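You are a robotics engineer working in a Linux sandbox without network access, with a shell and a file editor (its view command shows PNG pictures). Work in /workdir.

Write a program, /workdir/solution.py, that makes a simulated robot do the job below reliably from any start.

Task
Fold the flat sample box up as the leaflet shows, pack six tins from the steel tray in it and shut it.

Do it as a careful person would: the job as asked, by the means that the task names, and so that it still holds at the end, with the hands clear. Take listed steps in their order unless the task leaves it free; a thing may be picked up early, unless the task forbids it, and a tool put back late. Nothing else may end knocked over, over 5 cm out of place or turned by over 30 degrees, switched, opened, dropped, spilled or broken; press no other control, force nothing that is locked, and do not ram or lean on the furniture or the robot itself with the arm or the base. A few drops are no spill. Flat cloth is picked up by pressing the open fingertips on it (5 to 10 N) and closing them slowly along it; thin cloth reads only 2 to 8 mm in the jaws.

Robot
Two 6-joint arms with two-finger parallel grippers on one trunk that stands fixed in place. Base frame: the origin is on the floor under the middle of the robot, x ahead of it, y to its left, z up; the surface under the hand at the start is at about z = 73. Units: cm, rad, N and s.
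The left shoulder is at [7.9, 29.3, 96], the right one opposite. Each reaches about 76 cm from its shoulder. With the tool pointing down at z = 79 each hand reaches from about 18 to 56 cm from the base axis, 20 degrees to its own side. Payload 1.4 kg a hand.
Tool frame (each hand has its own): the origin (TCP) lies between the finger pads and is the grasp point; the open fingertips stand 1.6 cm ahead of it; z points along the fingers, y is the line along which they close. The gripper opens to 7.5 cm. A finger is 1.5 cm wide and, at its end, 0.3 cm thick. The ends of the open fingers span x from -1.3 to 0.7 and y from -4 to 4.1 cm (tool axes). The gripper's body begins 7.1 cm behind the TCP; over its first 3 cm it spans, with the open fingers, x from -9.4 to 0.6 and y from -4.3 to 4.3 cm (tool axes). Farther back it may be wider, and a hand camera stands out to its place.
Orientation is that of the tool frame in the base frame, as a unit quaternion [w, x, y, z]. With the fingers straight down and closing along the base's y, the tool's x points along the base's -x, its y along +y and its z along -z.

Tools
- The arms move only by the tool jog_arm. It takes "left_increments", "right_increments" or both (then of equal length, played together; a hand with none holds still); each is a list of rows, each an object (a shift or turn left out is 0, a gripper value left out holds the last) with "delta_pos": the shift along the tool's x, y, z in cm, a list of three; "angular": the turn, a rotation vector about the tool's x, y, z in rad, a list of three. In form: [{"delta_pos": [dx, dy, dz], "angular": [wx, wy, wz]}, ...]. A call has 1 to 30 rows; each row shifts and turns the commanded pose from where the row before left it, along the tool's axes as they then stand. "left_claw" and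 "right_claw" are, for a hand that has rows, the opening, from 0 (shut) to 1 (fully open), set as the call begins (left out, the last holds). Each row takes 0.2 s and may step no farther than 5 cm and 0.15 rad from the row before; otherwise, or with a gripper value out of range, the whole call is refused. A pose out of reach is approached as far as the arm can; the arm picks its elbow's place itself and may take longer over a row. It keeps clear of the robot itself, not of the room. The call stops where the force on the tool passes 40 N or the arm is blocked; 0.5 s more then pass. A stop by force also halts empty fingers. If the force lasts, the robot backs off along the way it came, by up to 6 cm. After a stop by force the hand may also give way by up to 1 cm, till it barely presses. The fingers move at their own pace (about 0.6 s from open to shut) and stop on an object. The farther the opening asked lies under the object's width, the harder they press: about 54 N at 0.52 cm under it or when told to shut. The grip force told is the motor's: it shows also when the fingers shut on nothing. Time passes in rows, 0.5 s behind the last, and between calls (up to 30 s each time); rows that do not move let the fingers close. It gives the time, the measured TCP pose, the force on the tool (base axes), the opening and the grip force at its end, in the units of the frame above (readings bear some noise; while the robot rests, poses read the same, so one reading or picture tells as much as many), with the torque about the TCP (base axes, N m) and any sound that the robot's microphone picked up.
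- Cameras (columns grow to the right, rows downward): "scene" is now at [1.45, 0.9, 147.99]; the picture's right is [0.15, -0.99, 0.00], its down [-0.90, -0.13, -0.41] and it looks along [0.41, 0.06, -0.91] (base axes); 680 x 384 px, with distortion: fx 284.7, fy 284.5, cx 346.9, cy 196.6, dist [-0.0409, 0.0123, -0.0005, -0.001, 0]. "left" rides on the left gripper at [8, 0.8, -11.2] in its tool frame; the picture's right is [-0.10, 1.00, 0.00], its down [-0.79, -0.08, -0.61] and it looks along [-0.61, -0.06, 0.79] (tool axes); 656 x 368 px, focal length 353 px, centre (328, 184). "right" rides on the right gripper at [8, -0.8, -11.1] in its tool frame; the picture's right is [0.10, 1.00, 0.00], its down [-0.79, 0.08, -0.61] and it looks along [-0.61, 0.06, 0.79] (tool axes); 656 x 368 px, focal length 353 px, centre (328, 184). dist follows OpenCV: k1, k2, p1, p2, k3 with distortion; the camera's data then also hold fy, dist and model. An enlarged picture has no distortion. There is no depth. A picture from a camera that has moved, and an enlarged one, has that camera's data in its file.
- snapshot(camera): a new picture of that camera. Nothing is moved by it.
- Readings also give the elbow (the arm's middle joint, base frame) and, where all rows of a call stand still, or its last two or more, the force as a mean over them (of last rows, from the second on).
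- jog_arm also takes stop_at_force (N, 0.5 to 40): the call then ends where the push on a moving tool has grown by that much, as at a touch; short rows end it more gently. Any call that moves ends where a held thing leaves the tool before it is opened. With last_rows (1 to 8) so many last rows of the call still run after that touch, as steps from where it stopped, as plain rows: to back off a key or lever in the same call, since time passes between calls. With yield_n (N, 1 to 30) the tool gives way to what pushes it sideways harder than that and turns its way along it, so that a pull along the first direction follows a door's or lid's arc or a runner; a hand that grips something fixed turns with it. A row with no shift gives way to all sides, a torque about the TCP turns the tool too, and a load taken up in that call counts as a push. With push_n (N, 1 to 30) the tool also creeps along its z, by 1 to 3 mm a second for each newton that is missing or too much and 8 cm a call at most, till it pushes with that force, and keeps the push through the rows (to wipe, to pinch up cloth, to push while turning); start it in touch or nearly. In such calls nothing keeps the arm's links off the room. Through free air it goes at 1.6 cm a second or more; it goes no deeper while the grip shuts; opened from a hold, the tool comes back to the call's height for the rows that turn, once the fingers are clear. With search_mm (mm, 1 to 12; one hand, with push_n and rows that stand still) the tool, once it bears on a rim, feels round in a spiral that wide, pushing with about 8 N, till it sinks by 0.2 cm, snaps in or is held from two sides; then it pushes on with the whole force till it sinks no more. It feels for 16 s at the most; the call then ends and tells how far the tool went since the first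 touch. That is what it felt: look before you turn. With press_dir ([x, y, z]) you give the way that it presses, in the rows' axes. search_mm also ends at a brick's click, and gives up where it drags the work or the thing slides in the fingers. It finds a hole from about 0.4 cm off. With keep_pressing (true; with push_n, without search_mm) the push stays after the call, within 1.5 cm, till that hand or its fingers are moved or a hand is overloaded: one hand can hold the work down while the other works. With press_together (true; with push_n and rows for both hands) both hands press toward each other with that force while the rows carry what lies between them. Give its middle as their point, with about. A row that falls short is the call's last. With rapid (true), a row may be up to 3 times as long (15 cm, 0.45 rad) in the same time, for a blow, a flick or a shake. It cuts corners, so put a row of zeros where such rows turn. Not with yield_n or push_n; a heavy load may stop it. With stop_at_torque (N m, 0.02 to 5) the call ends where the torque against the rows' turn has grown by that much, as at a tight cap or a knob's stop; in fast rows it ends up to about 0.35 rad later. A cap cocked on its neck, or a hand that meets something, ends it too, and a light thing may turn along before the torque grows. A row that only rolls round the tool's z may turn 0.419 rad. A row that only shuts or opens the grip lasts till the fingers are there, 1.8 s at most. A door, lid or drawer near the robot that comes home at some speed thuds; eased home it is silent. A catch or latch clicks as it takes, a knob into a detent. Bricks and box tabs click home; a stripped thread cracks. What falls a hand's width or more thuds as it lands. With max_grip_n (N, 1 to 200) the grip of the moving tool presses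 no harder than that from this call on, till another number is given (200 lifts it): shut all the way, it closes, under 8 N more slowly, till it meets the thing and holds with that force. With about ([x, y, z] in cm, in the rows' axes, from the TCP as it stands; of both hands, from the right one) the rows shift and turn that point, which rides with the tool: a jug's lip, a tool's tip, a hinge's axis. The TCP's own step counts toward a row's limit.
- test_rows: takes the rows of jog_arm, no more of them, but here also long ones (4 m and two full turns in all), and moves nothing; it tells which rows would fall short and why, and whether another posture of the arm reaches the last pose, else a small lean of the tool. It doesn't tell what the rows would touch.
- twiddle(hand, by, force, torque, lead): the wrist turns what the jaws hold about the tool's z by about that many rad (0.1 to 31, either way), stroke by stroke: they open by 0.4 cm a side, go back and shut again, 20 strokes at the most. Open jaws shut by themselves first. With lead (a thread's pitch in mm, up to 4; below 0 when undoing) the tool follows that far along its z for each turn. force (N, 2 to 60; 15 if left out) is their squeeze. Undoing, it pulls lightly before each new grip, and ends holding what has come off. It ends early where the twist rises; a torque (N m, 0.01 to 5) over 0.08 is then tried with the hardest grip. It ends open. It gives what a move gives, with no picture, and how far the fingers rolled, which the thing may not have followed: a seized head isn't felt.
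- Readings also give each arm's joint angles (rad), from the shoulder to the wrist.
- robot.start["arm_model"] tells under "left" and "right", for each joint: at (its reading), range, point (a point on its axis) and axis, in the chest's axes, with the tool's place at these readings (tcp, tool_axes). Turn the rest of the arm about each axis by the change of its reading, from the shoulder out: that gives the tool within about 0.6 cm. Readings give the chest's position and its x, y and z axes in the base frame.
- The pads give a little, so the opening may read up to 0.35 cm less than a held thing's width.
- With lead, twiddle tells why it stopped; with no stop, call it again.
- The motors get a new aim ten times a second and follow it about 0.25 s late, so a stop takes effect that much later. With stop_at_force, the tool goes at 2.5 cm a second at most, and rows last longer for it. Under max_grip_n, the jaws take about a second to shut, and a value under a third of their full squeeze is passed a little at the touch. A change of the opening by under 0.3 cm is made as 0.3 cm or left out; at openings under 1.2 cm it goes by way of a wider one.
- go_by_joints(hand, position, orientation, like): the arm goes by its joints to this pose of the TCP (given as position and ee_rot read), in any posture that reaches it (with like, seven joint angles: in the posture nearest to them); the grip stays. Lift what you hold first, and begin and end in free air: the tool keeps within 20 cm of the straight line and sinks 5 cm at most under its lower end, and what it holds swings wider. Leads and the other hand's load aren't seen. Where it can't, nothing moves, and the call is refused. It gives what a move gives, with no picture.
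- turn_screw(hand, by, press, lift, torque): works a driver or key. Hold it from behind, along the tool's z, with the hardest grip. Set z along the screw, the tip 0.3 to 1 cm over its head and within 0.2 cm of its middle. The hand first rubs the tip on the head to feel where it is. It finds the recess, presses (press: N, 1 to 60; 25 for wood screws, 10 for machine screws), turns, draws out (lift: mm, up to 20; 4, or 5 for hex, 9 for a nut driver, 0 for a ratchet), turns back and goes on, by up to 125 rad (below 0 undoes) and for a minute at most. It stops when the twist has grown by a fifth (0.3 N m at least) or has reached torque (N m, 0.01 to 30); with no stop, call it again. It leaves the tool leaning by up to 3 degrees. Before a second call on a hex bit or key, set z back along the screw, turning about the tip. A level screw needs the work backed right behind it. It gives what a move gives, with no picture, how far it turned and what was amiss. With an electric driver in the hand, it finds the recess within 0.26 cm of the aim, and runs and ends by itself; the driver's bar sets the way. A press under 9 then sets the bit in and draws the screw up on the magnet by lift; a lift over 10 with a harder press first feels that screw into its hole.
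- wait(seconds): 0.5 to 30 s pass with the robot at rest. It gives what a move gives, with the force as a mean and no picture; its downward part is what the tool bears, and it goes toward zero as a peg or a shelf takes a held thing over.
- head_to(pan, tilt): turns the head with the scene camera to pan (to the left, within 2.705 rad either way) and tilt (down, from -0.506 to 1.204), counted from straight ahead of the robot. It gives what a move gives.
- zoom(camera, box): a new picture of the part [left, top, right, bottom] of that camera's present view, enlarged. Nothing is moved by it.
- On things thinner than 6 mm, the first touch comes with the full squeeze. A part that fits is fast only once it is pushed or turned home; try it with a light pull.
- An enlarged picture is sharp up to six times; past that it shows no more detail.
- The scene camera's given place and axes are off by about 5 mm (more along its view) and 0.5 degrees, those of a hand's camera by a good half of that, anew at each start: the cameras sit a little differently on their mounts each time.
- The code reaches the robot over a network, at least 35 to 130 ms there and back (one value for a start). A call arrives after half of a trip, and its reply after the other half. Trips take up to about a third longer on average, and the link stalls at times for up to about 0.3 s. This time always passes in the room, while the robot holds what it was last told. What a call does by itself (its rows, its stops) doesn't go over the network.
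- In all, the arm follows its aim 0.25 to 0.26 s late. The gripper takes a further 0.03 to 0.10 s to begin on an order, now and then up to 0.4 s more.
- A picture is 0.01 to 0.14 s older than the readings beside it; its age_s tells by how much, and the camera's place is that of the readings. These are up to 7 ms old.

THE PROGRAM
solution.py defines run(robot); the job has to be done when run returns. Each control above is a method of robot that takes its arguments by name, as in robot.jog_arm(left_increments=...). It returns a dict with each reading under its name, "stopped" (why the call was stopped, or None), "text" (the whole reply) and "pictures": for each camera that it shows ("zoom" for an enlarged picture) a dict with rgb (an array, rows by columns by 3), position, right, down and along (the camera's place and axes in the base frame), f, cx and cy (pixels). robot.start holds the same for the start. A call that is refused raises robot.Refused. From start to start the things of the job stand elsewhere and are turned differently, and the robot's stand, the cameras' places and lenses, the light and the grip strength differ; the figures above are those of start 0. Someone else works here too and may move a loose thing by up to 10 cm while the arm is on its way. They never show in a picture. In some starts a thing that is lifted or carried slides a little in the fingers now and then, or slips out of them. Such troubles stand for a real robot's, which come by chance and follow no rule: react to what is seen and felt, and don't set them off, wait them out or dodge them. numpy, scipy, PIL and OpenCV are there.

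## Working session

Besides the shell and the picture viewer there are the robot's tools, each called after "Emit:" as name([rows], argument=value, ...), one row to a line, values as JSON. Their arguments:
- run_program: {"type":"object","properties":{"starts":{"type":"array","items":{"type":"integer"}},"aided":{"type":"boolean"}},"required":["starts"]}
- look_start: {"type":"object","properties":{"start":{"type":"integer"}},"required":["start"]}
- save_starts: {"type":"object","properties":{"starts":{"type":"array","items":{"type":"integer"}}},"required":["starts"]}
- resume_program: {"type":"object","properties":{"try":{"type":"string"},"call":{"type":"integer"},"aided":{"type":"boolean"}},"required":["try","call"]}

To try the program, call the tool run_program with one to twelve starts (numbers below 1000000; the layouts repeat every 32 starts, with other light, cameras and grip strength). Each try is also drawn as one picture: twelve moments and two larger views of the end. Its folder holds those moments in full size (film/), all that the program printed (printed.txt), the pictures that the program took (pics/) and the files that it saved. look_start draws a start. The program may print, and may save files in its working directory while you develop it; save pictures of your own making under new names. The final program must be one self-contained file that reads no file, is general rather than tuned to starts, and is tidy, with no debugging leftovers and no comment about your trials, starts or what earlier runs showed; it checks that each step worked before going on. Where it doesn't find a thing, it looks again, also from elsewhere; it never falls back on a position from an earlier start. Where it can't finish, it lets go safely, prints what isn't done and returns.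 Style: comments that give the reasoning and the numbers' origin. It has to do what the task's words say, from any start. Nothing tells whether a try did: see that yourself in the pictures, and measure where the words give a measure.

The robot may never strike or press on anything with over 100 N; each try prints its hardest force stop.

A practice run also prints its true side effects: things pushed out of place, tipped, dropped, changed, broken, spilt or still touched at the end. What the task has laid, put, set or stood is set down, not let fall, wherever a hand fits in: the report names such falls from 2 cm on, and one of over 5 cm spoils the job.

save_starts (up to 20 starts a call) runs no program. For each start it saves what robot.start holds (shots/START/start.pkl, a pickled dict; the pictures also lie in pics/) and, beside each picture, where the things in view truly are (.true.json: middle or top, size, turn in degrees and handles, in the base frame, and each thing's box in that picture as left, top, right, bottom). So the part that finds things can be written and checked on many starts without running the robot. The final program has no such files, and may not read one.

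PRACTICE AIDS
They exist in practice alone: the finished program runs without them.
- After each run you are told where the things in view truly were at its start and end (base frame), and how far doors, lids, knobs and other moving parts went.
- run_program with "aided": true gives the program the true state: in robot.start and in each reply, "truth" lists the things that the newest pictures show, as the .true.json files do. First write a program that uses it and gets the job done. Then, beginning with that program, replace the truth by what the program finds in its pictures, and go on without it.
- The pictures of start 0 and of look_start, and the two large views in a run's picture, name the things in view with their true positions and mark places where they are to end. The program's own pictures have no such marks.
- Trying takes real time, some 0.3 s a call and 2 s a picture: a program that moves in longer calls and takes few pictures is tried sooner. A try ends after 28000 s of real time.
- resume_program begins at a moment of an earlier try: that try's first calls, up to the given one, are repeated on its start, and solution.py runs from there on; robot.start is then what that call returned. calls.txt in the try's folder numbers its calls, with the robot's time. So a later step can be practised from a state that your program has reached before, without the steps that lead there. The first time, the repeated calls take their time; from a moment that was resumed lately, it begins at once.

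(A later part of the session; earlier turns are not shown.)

```bash
cd /workdir && cat dev/lab2.py dev/off.py dev/ed.py dev/spy.py dev/x1.py; cat dev/fake.py | head -80; ls dev
```

```text
import pickle,time,base64,zlib,traceback
np.set_printoptions(precision=2,suppress=True,linewidth=250)
SHORT={'right side':'near','left side':'far','right front ear':'near front ear','right back ear':'near back ear','left front ear':'far front ear','left back ear':'far back ear','front wall':'front','wall top':'rim','inner wall':'inner','back wall':'back','lid':'lid','lid flap':'flap','right lid wing':'near wing','left lid wing':'far wing'}
LOG=open('log.txt','w');NC=[0];SNAP={};LOOKS=[];TRUTH={};T0=time.time();STEP=[0]
def log(*a): print(NC[0],*a,file=LOG,flush=True)
def ff(v,n=1): return ','.join('%.*f'%(n,x) for x in np.ravel(v))
def sh(k): return k.replace(' front ear','F').replace(' back ear','B').replace(' wing','W')
def wrap(cls,name):
    def deco(f):
        old=getattr(cls,name);setattr(cls,name,lambda s,*a,**k:f(old,s,*a,**k))
    return deco
def state(s): return {k:v for k,v in s.__dict__.items() if k not in('robot','last','first_sight') and not callable(v)}
@wrap(Rig,'call')
def _(old,s,name,**kw):
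    try: r=old(s,name,**kw)
    finally: NC[0]+=1
    if r.get('truth') and r.get('pictures'):
        tr=r['truth'];TRUTH['a']={SHORT.get(t['name'][16:],t['name']):t['now'] for t in tr if 'now' in t}
        for t in tr:
            if t['name']=='flat sample box': TRUTH['b']=[*t['centre'][:2],(t['yaw']+360)%360-180]
    ex=[l for l in r['text'].split('\n') if l and not l.startswith(('left_','right_','chest','head','t:')) and 'allow a turn' not in l and 'so far' not in l]
    if ex and (name=='jog_arm' or 'heard' in r['text']): log('TEXT',ex)
    return r
@wrap(Rig,'play')
def _(old,s,paths,speed,*a,**kw):
    try: return old(s,paths,speed,*a,**kw)
    finally:
        for h in paths:
            r=s.last;B=s.world.box();T=inverse(B)@s.world.tool(h);R=B[:3,:3]
            log(h[0],'tip',ff(apply(T,TIP*Z)),'z',ff(T[:3,2],2),'e',ff((read_pose(r,h)[:3,3]-s.aim[h][:3,3])@R),'F',ff(np.array(r[h+'_wrist_force'])@R,0),'M',ff(np.array(r[h+'_moment'])@R,2),'w',r[h+'_grip_width'],round(r[h+'_gripper_force']))
FITS=[]
@wrap(World,'fit')
def _(old,s,*a,**k):
    f=old(s,*a,**k);FITS.append(f);return f
@wrap(Eyes,'masked')
def _(old,s,camera,picture):
    LOOKS.append((NC[0],camera,{k:v for k,v in picture.items() if k!='rgb'},pickle.dumps(state(s)),dict(TRUTH)));return old(s,camera,picture)
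def tell(s,tag):
    w=s.world;a=w.angles();t=TRUTH.get('a',{});f=[f for f in FITS if f.world is w] or FITS[-1:]
    rv=[g.score for g in FITS if f and g.differs(f[-1])]
    log(tag,*['%s%d/%d w%d/%d s%d%s'%('' if f.good else 'BAD ',len(f.found),len(f.expected),f.wrong,f.card,f.score,' r%d'%max(rv) if rv else '') for f in f[-1:]],'box',ff(w.x[SLOT['box']][[0,1,5]]),ff(TRUTH.get('b',[])),
        ' '.join('%s=%.0f%s'%(sh(k),a[k],'/%.0f'%t[k] if k in t else '') for k in a if abs(a[k])>1.5 or abs(t.get(k,0))>1.5));FITS.clear()
def told(name,tag):
    @wrap(Eyes,name)
    def _(old,s,*a,**k):
        if FITS and name=='place_box': tell(s,'UNSURE')
        try: return old(s,*a,**k)
        finally:
            if FITS: tell(s,tag+' '+(a[0][0] if isinstance(a[0],str) else ''))
told('check','check');told('look','LOOK');told('place_box','SURVEY');told('calibrate','CAL')
@wrap(Eyes,'count_tins')
def _(old,s,*a):
    n=old(s,*a);r=s.room
    log('TINS',n,'edge %.1f'%r.edge,'tray',None if r.tray is None else ff([*r.tray[:2,3],deg(yaw_of(r.tray))%180],0),'stand',[ff([*k.outline.min(0),*k.outline.max(0)],0) for k in r.standing],'loose',len(r.loose),'packed',[ff(p[:2]) for p in r.packed]);return n
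def say(p):
    if isinstance(p,Pinch): return '%s %s along %s flip %d skew %d back %.1f top %.0f'%(p.name,p.hand,p.along,p.flip,p.skew,p.back,p.top)
    if isinstance(p,Push): return '%s m%.1f z %s'%(p.hand,p.merit,ff(p.poses[1][:3,2]))
    if isinstance(p,np.ndarray): return 'at '+ff(p[:3,3],0)+' z '+ff(p[:3,2]) if p.ndim==2 else ff(p)
    if isinstance(p,list): return ' '.join('%s:%s'%(ff(q[0][:2],0),''.join(sorted({k[0][0] for k in q[1]}))) for q in p)
    return ' | '.join(map(say,p)) if isinstance(p,tuple) else str(p)
@wrap(Hands,'arrange')
def _(old,s,planner):
    p=old(s,planner);log('PLAN',say(p));return p
for nm in('drag','slide'):
    @wrap(Hands,nm)
    def _(old,s,h,p,goal,nm=nm):
        log('PLAN',nm,h,say(p),'to',ff([*goal[:2,3],deg(yaw_of(goal))]));return old(s,h,p,goal)
@wrap(Packer,'take_tin')
def _(old,s,tin,h,pick):
    log('PLAN take',h,ff(tin),'z',ff(pick[:3,2],2),'y',ff(pick[:3,1],2));r=old(s,tin,h,pick);log('TAKEN',ff(r,2));return r
@wrap(Packer,'tins_near')
def _(old,s,view,middle,reach):
    r=old(s,view,middle,reach);log('SEEN',reach,[ff((a-middle)[:2],2) for a in r]);return r
@wrap(Packer,'set_tin')
def _(old,s,h,inside,spot,place):
    log('PLAN set',h,ff(spot),'z',ff(place[:3,2],2),'y',ff(place[:3,1],2));old(s,h,inside,spot,place);log('SET',ff(s.room.packed[-1],2))
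@wrap(Job,'pursue')
def _(old,s,what,attempt,*a):
    def att():
        SNAP[NC[0]]=pickle.dumps((state(s),what,s.first_sight and s.room.edge));log('STEP',what,'t=%d real=%d'%(s.last['t'],time.time()-T0))
        if len(SNAP)%5==0: dump()
        if time.time()-T0>CAP: raise Unfinished('time cap')
        try: attempt()
        except Trouble as e: log('TROUBLE',e,[f.name for f in traceback.extract_tb(e.__traceback__) if f.name not in('_','<lambda>','att')]);raise
    if STOP and what.startswith(STOP): raise Unfinished('stop')
    return old(s,what,att,*a)
STOP=None;CAP=3900
def dump(): pickle.dump(SNAP,open('snap.pkl','wb'));pickle.dump(LOOKS,open('looks.pkl','wb'))
for c in (World,Room,Slab,Drum): c.__module__='solmod'
import sys,types
sys.modules['solmod']=types.ModuleType('solmod');sys.modules['solmod'].__dict__.update(World=World,Room=Room,Slab=Slab,Drum=Drum)
_run=run
def run(robot):
    if 'RESUME' in globals():
        d,what,edge=pickle.loads(zlib.decompress(base64.b64decode(RESUME[1])));NC[0]=RESUME[0]
        @wrap(Job,'__init__')
        def _(old,s,robot): old(s,robot);s.__dict__.update(d);s.first_sight=True
        @wrap(Job,'steps')
        def _(old,s):
            st=old(s);s.first_sight=None;return st[[x[0] for x in st].index(what):]
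        globals()['find_table_edge']=lambda *a:edge
    try: _run(robot)
    finally: log('END real=%d'%(time.time()-T0));dump()
# offline: load a job state. usage: exec(open('/workdir/dev/off.py').read()); s=load('058_start11',321)
import sys,pickle,types,os,glob
os.chdir('/tmp')
src=''.join(open(f).read() for f in sorted(glob.glob('/workdir/dev/src/*.py')))+open('/workdir/dev/lab2.py').read()
exec(src,globals())
def load(run,call):
    d,what,edge=pickle.loads(pickle.load(open(glob.glob('/workdir/runs/%s*/snap.pkl'%run)[0],'rb'))[call])
    s=Job.__new__(Job);s.top_bent=False;s.__dict__.update(d);return s
def worst(s,hand,pose,stage):
    q=arm_angles(hand,pose)[0];b=arm_balls(hand,pose,q,stage.opening);out=[]
    for name,p in NET.items():
        g=np.where(ON_FINGER&(name in stage.touched),9,p.distance(apply(inverse(stage.frames[name]),b)))-RADII-KEEP;out.append((round(g.min(),2),name,int(g.argmin())))
    for name,sl in [('thing',k) for k in s.room.obstacles()]+[('table',s.room.table),('plate',ROBOT_BODY[0])]:
        g=sl.distance(b)-RADII-KEEP
        if name=='plate': g=np.where(ON_HAND,g,99)
        if name=='table' and 'table' in stage.touched: g=np.where(ON_FINGER,9,g)
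        out.append((round(g.min(),2),name,int(g.argmin())))
    return [(float(a),n,(np.round(HAND_BALLS[k,[0,2,5]],1).tolist() if k<len(HAND_BALLS) else 'link')) for a,n,k in sorted(out)[:2]]
def why(s,n=3,holder=False):
    old=s.choose
    def choose(hand,poses,stages,cost,batch=250):
        r=old(hand,poses,stages,cost,batch)
        if holder or stages[0].other is None:
            q,room=s.room.reach(hand,poses);ok=np.flatnonzero(room.min(1)>0.05);print(hand,'reachable',len(ok),'of',len(poses),'result',r)
            if not len(ok): k=room.min(1).argmax();print('   best room',room[k].round(2),'q',q[k,room[k].argmin()].round(2))
            for i in ok[np.argsort(cost[ok])[:n]]:
                sp=np.array([s.room.spare(hand,poses[[i]][:,[j]],[st])[0] for j,st in enumerate(stages)]);j=sp.argmin()
                print('  ',i,round(cost[i],2),np.round(poses[i,1,:3,2],2),np.round(poses[i,1,:3,0],2),np.round(sp,1),j,worst(s,hand,poses[i,j],stages[j]))
        return r
    s.choose=choose
def at(run,call):
    L=pickle.load(open(glob.glob('/workdir/runs/%s*/looks.pkl'%run)[0],'rb'))
    l=[l for l in L if l[0]==call][0];s=Job.__new__(Job);s.__dict__.update(pickle.loads(l[3]));return s
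class F:
    def __init__(s,name): s.p='/workdir/dev/src/'+name+'.py';s.s=open(s.p).read()
    def sub(s,a,b):
        assert s.s.count(a)==1,(a,s.s.count(a));s.s=s.s.replace(a,b);s.save();return s
    def cut(s,a,b,new):
        i=s.s.index(a);j=s.s.index(b,i) if b else len(s.s);s.s=s.s[:i]+new+s.s[j:];s.save();return s
    def save(s): open(s.p,'w').write(s.s)
SPY=[0]
def peek(s,cam='scene'):
    r=s.call('snapshot',camera=cam);a=TRUTH.get('a',{})
    LOOKS.append((NC[0],cam,{},b'',{}))
    log('PEEK',ff(TRUTH.get('b',[])),' '.join('%s=%.0f'%(sh(k),a[k]) for k in CREASES if k in a and abs(a[k])>1.5))
@wrap(Rig,'play')
def _(old,s,paths,speed,*a,**kw):
    try: return old(s,paths,speed,*a,**kw)
    finally:
        if SPY[0] and SPY[0] in paths: peek(s)
@wrap(Hands,'roll')
def _(old,s,push):
    SPY[0]=push.hand
    try: old(s,push)
    finally: SPY[0]=0
@wrap(Hands,'turn')
def _(old,s,push,*a):
    SPY[0]=push.hand
    try: old(s,push,*a)
    finally: SPY[0]=0
@wrap(Job,'double_front')
def _(old,s):
    s.world=s.world.supposing({'front':40,'rim':16,'inner':30})
    s.bend_front();s.roll_front();raise SystemExit
Job.recover=lambda s:sys.exit()
_r2=run
def run(robot):
    with suppress(SystemExit): _r2(robot)
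import sys,os,pickle,glob,time,json
os.makedirs('/tmp/fk%s'%sys.argv[1],exist_ok=True);os.chdir('/tmp/fk%s'%sys.argv[1])
os.environ['OMP_NUM_THREADS']=os.environ['OPENBLAS_NUM_THREADS']='1'
exec(''.join(open(f).read() for f in sorted(glob.glob('/workdir/dev/src/*.py')))+open('/workdir/dev/lab2.py').read())
exec(open('/workdir/dev/why.py').read())
EDGE={**dict.fromkeys((0,11,16,21,24),20),**dict.fromkeys((1,2,5,8,9,10,15,17,22,30),25),**dict.fromkeys((6,12,13,14,18,19,23,25,26,28),30),**dict.fromkeys((3,4,7,20,27,29,31),35)}
def layout(n):
    T=[t for f in glob.glob('/workdir/shots/%d/pics/*.true.json'%n) for d in [json.load(open(f))] for t in (d if isinstance(d,list) else d['things'])]
    b=[t for t in T if t['name']=='flat sample box'][0];tins=[np.array(c) for c in {tuple(t['centre']) for t in T if t['name']=='tin'}]
    tray,c=find_tray(tins);assert c==len(tins)>=3,(n,c,len(tins))
    return frame(rot(Z*rad(b['yaw']+180)),[*b['centre'][:2],73]),tray
class Fake:
    class Refused(Exception): pass
    def __init__(s,n):
        s.start=pickle.load(open('/workdir/shots/%d/start.pkl'%n,'rb'));s.r={k:v for k,v in s.start.items() if k!='pictures'};s.r['text']='';s.T={h:read_pose(s.r,h) for h in HANDS}
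    def jog_arm(s,**k):
        r=s.r=dict(s.r,text='')
        for h in HANDS:
            for row in k.get(h+'_increments',[]):
                s.T[h]=s.T[h]@frame(rot(row['angular']),row['delta_pos']);r['t']+=0.2
                if arm_angles(h,s.T[h])[1]<-0.03: r['text']='out of reach';log('REACH',h,ff(arm_angles(h,s.T[h])[0],2))
            r[h+'_position']=s.T[h][:3,3].tolist();r[h+'_ee_rot']=np.roll(Rotation.from_matrix(s.T[h][:3,:3]).as_quat(),1).tolist()
            r[h+'_joint angles']=np.insert(arm_angles(h,s.T[h])[0],2,0).tolist();r[h+'_wrist_force']=[0,0,0]
            if h+'_claw' in k: r[h+'_grip_width']=round(max(7.5*k[h+'_claw'],4.5 if h in JOB.carrying or k.get('max_grip_n')==45 else 0.27 if k.get('max_grip_n') in (25,30,200) else 0),2)
        return r
def make(n):
    global JOB
    B,tray=layout(n);s=JOB=Job(Fake(n));s.world.put_box(B,0.1);s.room.put_edge(EDGE[n]);s.room.put_tray(tray);s.room.loose=list(apply(tray,TRAY_SLOTS))
    x=max(B[0,3]+23,58,place_cuts(panel_frames({},B),slice(None))[0][:,0].max()+3);s.room.standing=[Slab([(x,B[1,3]-20),(x+20,B[1,3]-20),(x+20,B[1,3]+20),(x,B[1,3]+20)],73,100)]
    def look(h=None):
        sh_=dict(s.shapes[0])
        if 'rim' in sh_ and len(sh_)==2: r=10.5 if s.angle('rim','inner')<5 else 16.5;sh_={'rim':.78*r,'inner':.22*r}
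        if sh_.get('flap',0)>46 and len(sh_)==1: sh_={'flap':48}
        s.world=s.world.supposing(sh_);s.shapes=[{}]
    def survey():
        for h in HANDS: s.park(h)
        look();s.first_sight=True
    def bear(h,pose,at,force,split=None):
        s.play({h:[s.command(h,pose,-force*Z,at)]},4);s.last[h+'_wrist_force']=[0,0,13];return pose
    s.look=look;s.survey=survey;s.check=lambda h:None;s.snap=lambda h:None;s.bear_down=bear;s.note_packed=lambda v:0;s.tins_near=lambda v,m,r:[m];s.clicks=2
    s.calibrated=set(HANDS);f=s.force;s.force=lambda h:np.array([0,0,13. if h in s.held else 0])
    return s
if __name__=='__main__':
  for n in map(int,sys.argv[2:]):
    LOG=open('log%d.txt'%n,'w');NC[0]=0;s=make(n);t=time.time();res='OK';B=s.world.box()
    sys.stdout=LOG
    try:
        for st in s.steps(): s.pursue(*st)
        for h in HANDS: s.park(h)
    except Unfinished as e: res='FAIL '+str(e);pickle.dump(state(s)|dict.fromkeys(('look','survey','check','snap','bear_down','note_packed','tins_near','force')),open('fail%d.pkl'%n,'wb'))
    sys.stdout=sys.__stdout__;LOG.flush();L=open('log%d.txt'%n).read().split('\n')
    print(n,'e',EDGE[n],ff([*B[:2,3],deg(yaw_of(B))],0),res,NC[0],'calls %ds'%(time.time()-t),[l.split()[2][0]+l.split()[3][0]+l.split()[-1] for l in L if 'PLAN drag' in l or 'PLAN slide' in l],sorted({l for l in L if l.startswith('While')}),flush=True)
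an1.py
an2.py
an3.py
cyc.py
e1.py
e10.py
e11.py
e12.py
e13.py
e14.py
e15.py
e16.py
e17.py
e18.py
e19.py
e2.py
e20.py
e3.py
e4.py
e5.py
e6.py
e7.py
e8.py
e9.py
ed.py
edge.py
f.sh
fake.py
fitc.py
fitk.py
g.sh
kin.py
l.sh
lab.py
lab2.py
lib0.py
lib1.py
load.py
map.py
mk.sh
mont.py
off.py
old_wings.txt
ov.py
p.sh
pinch.py
plan1.py
plan10.py
plan2.py
plan3.py
plan4.py
plan5.py
plan6.py
plan7.py
plan8.py
plan9.py
reach.py
rect.py
replay.py
res.py
resume.py
rp.py
selfc.py
selfc2.py
selfc3.py
spy.py
src
src_bak_054
src_bak_065
src_bak_pre_eyes
standing.pkl
stop.py
summ.py
t.py
tabs.py
tins.py
top.py
tops.py
why.py
x1.py
```

```bash
cd /workdir && cat dev/f.sh dev/g.sh dev/tabs.py; for s in 20 6 30; do echo == $s; grep -n "STEP" runs/065_start$s*/log.txt | grep -E "doubl|lock" | tr '\n' ';'; echo; done
```

```text
#!/bin/bash
# dev/f.sh RUN regexOfStep [nth-from-last] : lines of steps matching
W=500 /workdir/dev/g.sh $1 ${2:-0} ${3:-9999} "${4:-.}" | sed -E 's/ (far|near)(B|W)=[-0-9\/]*//g; s/ M [-0-9.,]*//; s/ tip / /; s/\(the readings.*//; s/; the commanded.*//' | cut -c1-${C:-150}
#!/bin/bash
# dev/g.sh RUN [from] [to] [regex]
d=$(ls -d /workdir/runs/$1* | tail -1); awk -v a=${2:-0} -v b=${3:-99999} '$1>=a&&$1<=b' $d/log.txt | grep -E "${4:-PLAN|LOOK|SURVEY|UNSURE|TEXT|TROUBLE|CAL|BAD|TINS|END}" | cut -c1-${W:-220}
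import pickle,sys,glob,numpy as np
for run in sys.argv[1:]:
    L=pickle.load(open(glob.glob('/workdir/runs/%s*/looks.pkl'%run)[0],'rb'));last=None;print(run)
    for n,cam,pic,st,T in L:
        a=T.get('a',{})
        if all(k in a for k in('front','rim','inner')):
            f,r,i=a['front'],a['rim'],a['inner']
            if (r+i>150 or last and last[1]+last[2]>150) and (last is None or max(abs(np.subtract(last,(f,r,i))))>0.25):
                c=np.radians(np.cumsum([f,r,i]));l=np.array([4.9,.68,4.96]);print('  ',n,f,r,i,'sum %.1f tab v %.2f z %.2f'%(f+r+i,7.66+l@np.cos(c),l@np.sin(c)),{k[:6]:a[k] for k in('near','far','near front ear','far front ear') if k in a})
            last=(f,r,i)
== 20
298:277 STEP doubling the front wall t=431 real=1263;312:289 STEP doubling the front wall t=453 real=1320;326:301 STEP doubling the front wall t=470 real=1368;344:317 STEP doubling the front wall t=490 real=1435;358:329 STEP doubling the front wall t=510 real=1508;402:371 STEP locking the tabs t=574 real=1702;
== 6
295:272 STEP doubling the front wall t=417 real=1267;311:286 STEP doubling the front wall t=440 real=1317;327:300 STEP doubling the front wall t=459 real=1371;342:313 STEP doubling the front wall t=472 real=1414;363:332 STEP doubling the front wall t=497 real=1491;377:344 STEP doubling the front wall t=520 real=1569;412:377 STEP locking the tabs t=569 real=1739;431:395 STEP locking the tabs t=588 real=1797;449:412 STEP locking the tabs t=606 real=1849;
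== 30
286:294 STEP doubling the front wall t=424 real=1280;298:304 STEP doubling the front wall t=443 real=1329;310:314 STEP doubling the front wall t=458 real=1374;328:330 STEP doubling the front wall t=480 real=1443;342:342 STEP doubling the front wall t=504 real=1523;393:391 STEP locking the tabs t=571 real=1741;413:416 STEP locking the tabs t=597 real=1818;432:439 STEP locking the tabs t=618 real=1879;
```

```bash
cd /workdir && dev/f.sh 065_start20 329 385; echo; dev/f.sh 065_start6 344 380; python3 dev/tabs.py 065_start20 065_start6 | cut -c1-70
```

```text
329 LOOK r 24/24 w17/294 s18 box 44.5,-22.9,20.0 45.2,-22.8,20.0 front=42/35 rim=50/55 inner=7/6 far=81/79 farF=72/80 near=85/80 nearF=82/84
329 STEP doubling the front wall t=510 real=1508
329 PLAN slide right at -10,0,4 z 0.1,0.0,-1.0 | at -10,0,8 z 0.1,0.0,-1.0 to 42.5,-21.0,6.0
330 r -10.3,0.3,6.6 z 0.09,0.01,-1.00 e -0.1,0.2,-0.1 F 4,-1,-1 w 3.53 0
331 check r 50/53 w2/302 s46 box 44.8,-23.3,19.9 45.2,-22.8,20.0 front=42/35 rim=50/55 inner=7/6 far=78 farF=72/80 near=84/80 nearF=82/84
332 r -9.8,0.1,2.2 z 0.09,0.01,-1.00 e 0.0,0.0,0.1 F -1,2,2 w 3.53 0
333 r -9.8,0.1,2.1 z 0.09,0.01,-1.00 e 0.1,0.1,0.0 F -2,0,2 w 0.23 32
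334 r -10.8,5.4,2.2 z 0.10,-0.02,-1.00 e 0.1,0.1,0.0 F 1,-3,4 w 0.23 31
335 r -10.8,5.5,2.2 z 0.09,-0.02,-1.00 e 0.0,0.2,0.0 F -1,-0,0 w 3.53 0
336 r -11.5,5.8,6.4 z 0.09,-0.01,-1.00 e -0.1,0.3,-0.2 F 3,-1,-2 w 3.53 0
337 r -13.2,-23.6,24.4 z 0.01,0.00,-1.00 e -0.1,0.1,-0.0 F 0,-1,0 w 3.53 0
339 SURVEY  275/282 w27/802 s258 box 42.3,-20.4,6.4 42.9,-20.5,7.0 front=37 rim=50 inner=7 far=79 farF=72 near=83/83 nearF=83
340 TINS 7 edge 34.0 tray 56,21,98 stand ['71,-37,96,11'] loose 7 packed []
340 PLAN left m-0.0 z 0.4,-0.6,-0.7 | at 0,-5,2 z 0.2,0.1,-1.0
341 r 0.7,-4.6,3.7 z 0.24,0.10,-0.97 e -0.0,0.1,0.2 F -1,0,2 w 0.0 4
342 check r 88/91 w5/388 s81 box 42.5,-20.7,6.6 42.9,-20.5,7.0 front=36/35 rim=51 inner=7 far=79/79 farF=78/80 near=83/83 nearF=83/84
343 r 0.6,-4.5,1.2 z 0.24,0.10,-0.96 e -0.1,0.1,0.2 F 0,1,3 w 0.0 5
344 r 0.6,-4.5,0.6 z 0.24,0.10,-0.97 e -0.1,0.1,0.2 F -5,1,5 w 0.0 4
345 r 0.6,-4.4,0.5 z 0.24,0.10,-0.97 e -0.1,0.2,0.4 F -7,-0,10 w 0.0 5
346 r 0.4,-4.7,0.3 z 0.23,0.10,-0.97 e 1.6,0.8,1.1 F -1,-0,21 w 0.0 4
347 l -1.2,17.2,9.9 z 0.38,-0.62,-0.69 e 0.1,-0.2,0.1 F -1,2,2 w 5.54 0
348 check l 61/63 w7/104 s55 box 42.1,-20.7,6.6 42.9,-20.5,7.0 front=36/35 rim=51/55 inner=7/6 far=79/79 farF=78 near=83/83 nearF=83
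349 l -0.2,15.2,5.3 z 0.37,-0.62,-0.69 e -0.2,0.0,0.0 F -3,4,2 w 5.54 0
350 l -0.1,10.5,6.0 z 0.37,-0.62,-0.69 e -0.1,-0.1,0.1 F -1,2,2 w 5.54 0
351 l -0.0,8.7,5.7 z 0.38,-0.62,-0.69 e -0.2,0.1,0.1 F -2,5,3 w 5.54 0
352 l 0.0,7.7,5.2 z 0.37,-0.61,-0.70 e -0.1,-0.2,0.4 F -4,7,4 w 5.54 1
353 l 0.1,7.0,4.9 z 0.37,-0.55,-0.75 e 0.0,-0.9,0.9 F -3,6,4 w 4.96 1
354 l 0.2,6.5,4.2 z 0.38,-0.48,-0.79 e 0.3,-1.5,1.3 F -3,5,6 w 4.48 1
355 l 0.2,6.8,3.9 z 0.38,-0.47,-0.80 e 0.5,-1.8,1.5 F 2,-3,6 w 4.49 1
356 l 0.1,6.6,3.4 z 0.37,-0.35,-0.86 e 0.6,-2.1,1.7 F -3,4,9 w 3.74 2
357 l 0.1,6.6,2.9 z 0.38,-0.34,-0.86 e 0.7,-2.1,1.6 F -2,3,8 w 3.74 2
358 l 0.2,7.0,2.6 z 0.39,-0.12,-0.92 e 1.0,-2.6,1.1 F -0,-2,7 w 1.99 12
359 l 0.3,6.7,2.8 z 0.39,-0.13,-0.91 e 0.3,-0.6,0.2 F 2,-4,2 w 1.82 52
360 l 0.2,7.0,3.0 z 0.39,-0.38,-0.84 e 0.2,-0.3,0.3 F -0,-3,2 w 1.91 59
361 l 0.2,7.0,3.0 z 0.39,-0.12,-0.91 e 0.2,-0.3,0.4 F 3,-5,5 w 1.19 56
362 l 0.1,7.1,3.1 z 0.39,-0.38,-0.84 e 0.1,-0.2,0.5 F 0,-5,7 w 1.78 60
363 l 0.4,7.1,3.0 z 0.40,-0.12,-0.91 e 0.3,-0.2,0.5 F -3,2,4 w 1.06 55
364 l 0.2,7.1,3.0 z 0.39,-0.38,-0.84 e 0.1,-0.3,0.4 F -4,5,5 w 1.93 16
365 l 0.2,7.0,3.1 z 0.39,-0.13,-0.91 e 0.2,-0.3,0.5 F -1,4,4 w 1.13 59
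366 l 0.1,7.0,3.2 z 0.39,-0.38,-0.84 e 0.1,-0.2,0.5 F 2,-6,10 w 1.73 57
367 l 0.2,7.1,3.2 z 0.40,-0.12,-0.91 e 0.2,-0.2,0.5 F -2,2,5 w 1.06 56
368 r 1.0,-4.4,3.5 z 0.24,0.11,-0.96 e -0.1,0.3,-0.1 F -2,-1,-2 w 0.0 5
369 l 0.1,7.5,2.9 z 0.39,-0.10,-0.91 e 0.1,0.2,0.3 F 3,-5,-1 w 7.5 0
370 l -2.1,7.8,7.0 z 0.37,-0.12,-0.92 e -0.2,-0.1,-0.3 F 1,-0,-2 w 7.5 0
371 LOOK l 20/20 w3/251 s20 r-4 box 42.7,-20.7,5.2 42.9,-20.4,7.0 front=89/90 rim=74/76 inner=105/103 far=89/90 farF=89 near=89 nearF=89/90
371 STEP locking the tabs t=574 real=1702
371 PLAN right | at 0,7,7 z -0.0,-0.0,-1.0
372 l -7.3,59.8,24.2 z 0.01,0.00,-1.00 e 0.1,0.1,-0.2 F 6,1,2 w 7.5 0
373 r -0.0,7.4,8.5 z 0.00,0.01,-1.00 e -0.0,0.2,0.2 F -7,-1,1 w 0.0 4
374 check r 42/43 w1/278 s40 box 42.2,-20.6,6.5 42.9,-20.4,7.0 front=89/90 rim=74/76 inner=105/103 far=90/90 farF=89/90 near=89/90 nearF=89/90
375 r -0.1,7.4,6.1 z 0.00,0.01,-1.00 e -0.1,0.2,0.2 F -0,-0,2 w 0.0 4
376 r 0.0,7.4,5.6 z 0.01,0.01,-1.00 e -0.0,0.2,0.3 F 1,-0,4 w 0.0 3
377 TEXT ['heard: click, click']
377 r 0.0,7.4,5.4 z 0.00,0.01,-1.00 e -0.1,0.2,0.6 F 2,-1,7 w 0.0 4
378 r 0.0,7.3,5.4 z 0.00,0.00,-1.00 e -0.4,0.2,0.8 F -5,-1,11 w 0.0 5
379 r -0.0,7.2,5.2 z 0.00,-0.00,-1.00 e -0.8,0.3,1.2 F 2,1,20 w 0.0 4
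380 r 0.0,7.1,5.0 z 0.01,-0.01,-1.00 e -1.1,0.3,1.6 F -2,-1,26 w 0.0 5
381 r -0.2,7.1,4.8 z -0.00,-0.01,-1.00 e -1.6,0.5,1.8 F 1,1,31 w 0.0 5
382 r -0.0,7.4,8.2 z 0.00,0.00,-1.00 e -0.0,0.2,-0.1 F -2,-2,-2 w 0.0 5
383 LOOK r 40/41 w1/287 s41 box 42.2,-20.4,6.9 42.9,-20.4,7.0 front=90/89 rim=85/92 inner=94/87 far=89/90 farF=89/90 near=89/90 nearF=89/90
383 STEP folding the far wing in t=588 real=1737
383 PLAN far wing right along -19.5 flip 1 skew 0 back 3.0 top 52
384 r 10.0,-19.3,1.8 z -0.03,0.00,-1.00 e 0.0,0.2,0.2 F -9,4,2 w 7.5 0
385 check r 37/41 w0/167 s33 box 42.1,-20.6,6.7 42.9,-20.4,7.0 front=90 rim=85 inner=94 far=89/90 farF=89 near=89 nearF=89

344 LOOK r 21/22 w10/284 s18 box 40.9,-20.0,10.6 40.6,-19.4,10.0 front=40/37 rim=50/32 inner=7/28 far=80/80 farF=82/85 near=83/81 nearF=86/86
344 STEP doubling the front wall t=520 real=1569
344 PLAN left m0.4 z 0.4,-0.6,-0.7 | at -2,-5,2 z 0.2,0.2,-1.0
345 r -2.1,-4.6,3.7 z 0.17,0.20,-0.97 e -0.3,0.1,0.3 F 1,-1,-0 w 0.0 38
346 check r 60/66 w7/431 s51 box 41.0,-19.9,9.9 40.6,-19.4,10.0 front=36/37 rim=51 inner=8 far=81/80 farF=84 near=82/81 nearF=85/86
347 r -2.0,-4.5,1.5 z 0.17,0.20,-0.96 e -0.2,0.1,0.5 F 1,0,3 w 0.0 39
348 r -2.1,-4.5,0.7 z 0.17,0.20,-0.96 e -0.3,0.1,0.4 F 2,-1,1 w 0.0 38
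349 r -2.1,-4.5,0.5 z 0.17,0.20,-0.96 e -0.2,0.2,0.4 F -2,1,2 w 0.0 38
350 r -2.0,-4.5,0.3 z 0.17,0.20,-0.96 e -0.2,0.2,0.5 F -1,-0,3 w 0.0 39
351 r -2.0,-4.5,0.2 z 0.17,0.20,-0.96 e -0.2,0.2,0.5 F -1,-1,5 w 0.0 38
352 r -2.0,-4.5,0.1 z 0.17,0.20,-0.96 e -0.3,0.2,0.7 F -2,-0,11 w 0.0 38
353 r -2.1,-4.7,-0.2 z 0.17,0.19,-0.97 e 0.3,1.5,1.4 F 1,-2,24 w 0.0 38
354 l -1.2,17.1,9.7 z 0.37,-0.61,-0.69 e 0.1,0.1,-0.2 F 0,0,4 w 5.63 0
355 check l 68/69 w7/109 s63 box 40.9,-19.7,10.5 40.6,-19.4,10.0 front=37/37 rim=51/32 inner=8/28 far=81 farF=85 near=82/81 nearF=85/86
356 l 0.1,15.0,5.3 z 0.37,-0.62,-0.69 e 0.1,0.1,-0.2 F -1,4,2 w 5.63 0
357 l 0.1,10.6,6.1 z 0.38,-0.62,-0.69 e 0.3,0.2,-0.1 F -2,5,2 w 5.62 0
358 l -0.0,8.5,5.7 z 0.38,-0.62,-0.69 e 0.3,0.2,-0.1 F -3,6,3 w 5.62 0
359 l 0.0,7.7,5.2 z 0.37,-0.61,-0.70 e 0.4,-0.0,0.1 F -3,6,4 w 5.33 0
360 l 0.0,7.1,4.8 z 0.37,-0.53,-0.76 e 0.5,-0.5,0.5 F -3,5,3 w 5.02 0
361 l 0.1,6.4,4.4 z 0.38,-0.45,-0.81 e 0.6,-1.3,1.1 F -2,3,5 w 4.45 1
362 l 0.1,6.4,4.4 z 0.38,-0.45,-0.81 e 0.8,-2.0,1.6 F 1,-0,8 w 4.46 2
363 l 0.1,7.0,2.9 z 0.38,-0.27,-0.88 e 0.9,-1.9,1.1 F -0,-1,5 w 3.69 1
364 l 0.1,7.3,2.6 z 0.38,0.00,-0.92 e 1.0,-2.1,0.5 F -2,5,5 w 1.96 2
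365 l 0.1,7.3,2.8 z 0.38,0.00,-0.92 e 0.2,0.0,0.1 F 0,-1,5 w 0.85 52
366 l 0.3,7.0,2.9 z 0.38,-0.28,-0.88 e 0.3,-0.2,0.2 F 1,-4,5 w 1.58 14
367 l 0.2,7.3,2.7 z 0.37,-0.00,-0.93 e 0.2,-0.0,0.1 F -2,5,4 w 0.85 44
368 l 0.3,7.1,2.7 z 0.38,-0.28,-0.88 e 0.3,-0.2,0.1 F 1,-4,5 w 1.62 12
369 l 0.2,7.4,2.6 z 0.37,0.00,-0.93 e 0.2,0.0,0.0 F -4,8,2 w 0.86 40
370 l 0.3,7.1,2.7 z 0.38,-0.28,-0.88 e 0.3,-0.2,0.1 F 2,-6,3 w 1.6 15
371 l 0.2,7.3,2.6 z 0.38,0.00,-0.92 e 0.2,0.0,-0.0 F -5,9,2 w 0.86 49
372 l 0.2,7.1,2.6 z 0.38,-0.28,-0.88 e 0.3,-0.2,0.0 F 1,-5,3 w 1.64 13
373 l 0.2,7.3,2.6 z 0.37,0.01,-0.93 e 0.3,0.0,0.0 F -4,10,2 w 0.85 45
374 r -2.0,-4.7,3.0 z 0.17,0.20,-0.96 e -0.2,0.2,0.2 F 0,1,-3 w 0.0 38
375 l 0.3,7.2,2.5 z 0.38,0.00,-0.93 e 0.3,-0.1,-0.1 F -3,7,0 w 7.51 0
376 l -1.7,7.2,6.7 z 0.37,0.00,-0.93 e 0.2,-0.1,-0.6 F 0,-0,-3 w 7.51 0
377 LOOK l 22/23 w4/197 s22 r-2 box 41.3,-20.0,10.7 40.7,-19.4,10.0 front=88/90 rim=74/70 inner=105/109 far=88 farF=89 near=89/88 nearF=89/90
377 STEP locking the tabs t=569 real=1739
377 PLAN right | at 0,7,7 z -0.0,0.0,-1.0
378 l -0.2,59.0,24.4 z 0.01,0.01,-1.00 e 0.0,-0.0,-0.1 F 3,-0,1 w 7.51 0
379 r -0.0,7.4,8.8 z 0.01,0.01,-1.00 e -0.0,0.2,0.5 F -7,-2,0 w 0.0 38
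380 check r 41/42 w2/292 s38 box 40.9,-19.9,10.0 40.7,-19.4,10.0 front=88/90 rim=74/70 inner=105/109 far=88/88 farF=89/90 near=89/88 nearF=89/90
065_start20
   371 89.6 75.5 103.4 sum 268.5 tab v 6.91 z 0.12 {'far': 90.1, 'near
   383 89.4 92.4 86.7 sum 268.5 tab v 6.90 z -0.08 {'near': 89.7, 'far
   741 90.4 91.9 87.3 sum 269.6 tab v 6.91 z -0.09 {'near': 89.5, 'far
   751 89.4 91.9 87.2 sum 268.5 tab v 6.90 z -0.07 {}
   768 89.4 91.5 87.7 sum 268.6 tab v 6.91 z -0.07 {'far': 89.6, 'near
065_start6
   377 89.8 69.6 108.8 sum 268.2 tab v 6.88 z 0.18 {'near': 88.3, 'nea
   391 89.8 69.8 108.2 sum 267.8 tab v 6.85 z 0.18 {'near': 88.3, 'far
   408 89.7 69.9 107.7 sum 267.3 tab v 6.81 z 0.18 {'near': 88.3, 'far
   426 89.7 70.0 107.2 sum 266.9 tab v 6.78 z 0.18 {'near': 88.3, 'far
   558 51.4 42.2 65.8 sum 159.4 tab v 6.03 z 6.25 {'near': 82.9, 'far'
   830 -0.0 59.1 102.1 sum 161.2 tab v 8.21 z 2.18 {'near f': 86.0, 'f
```

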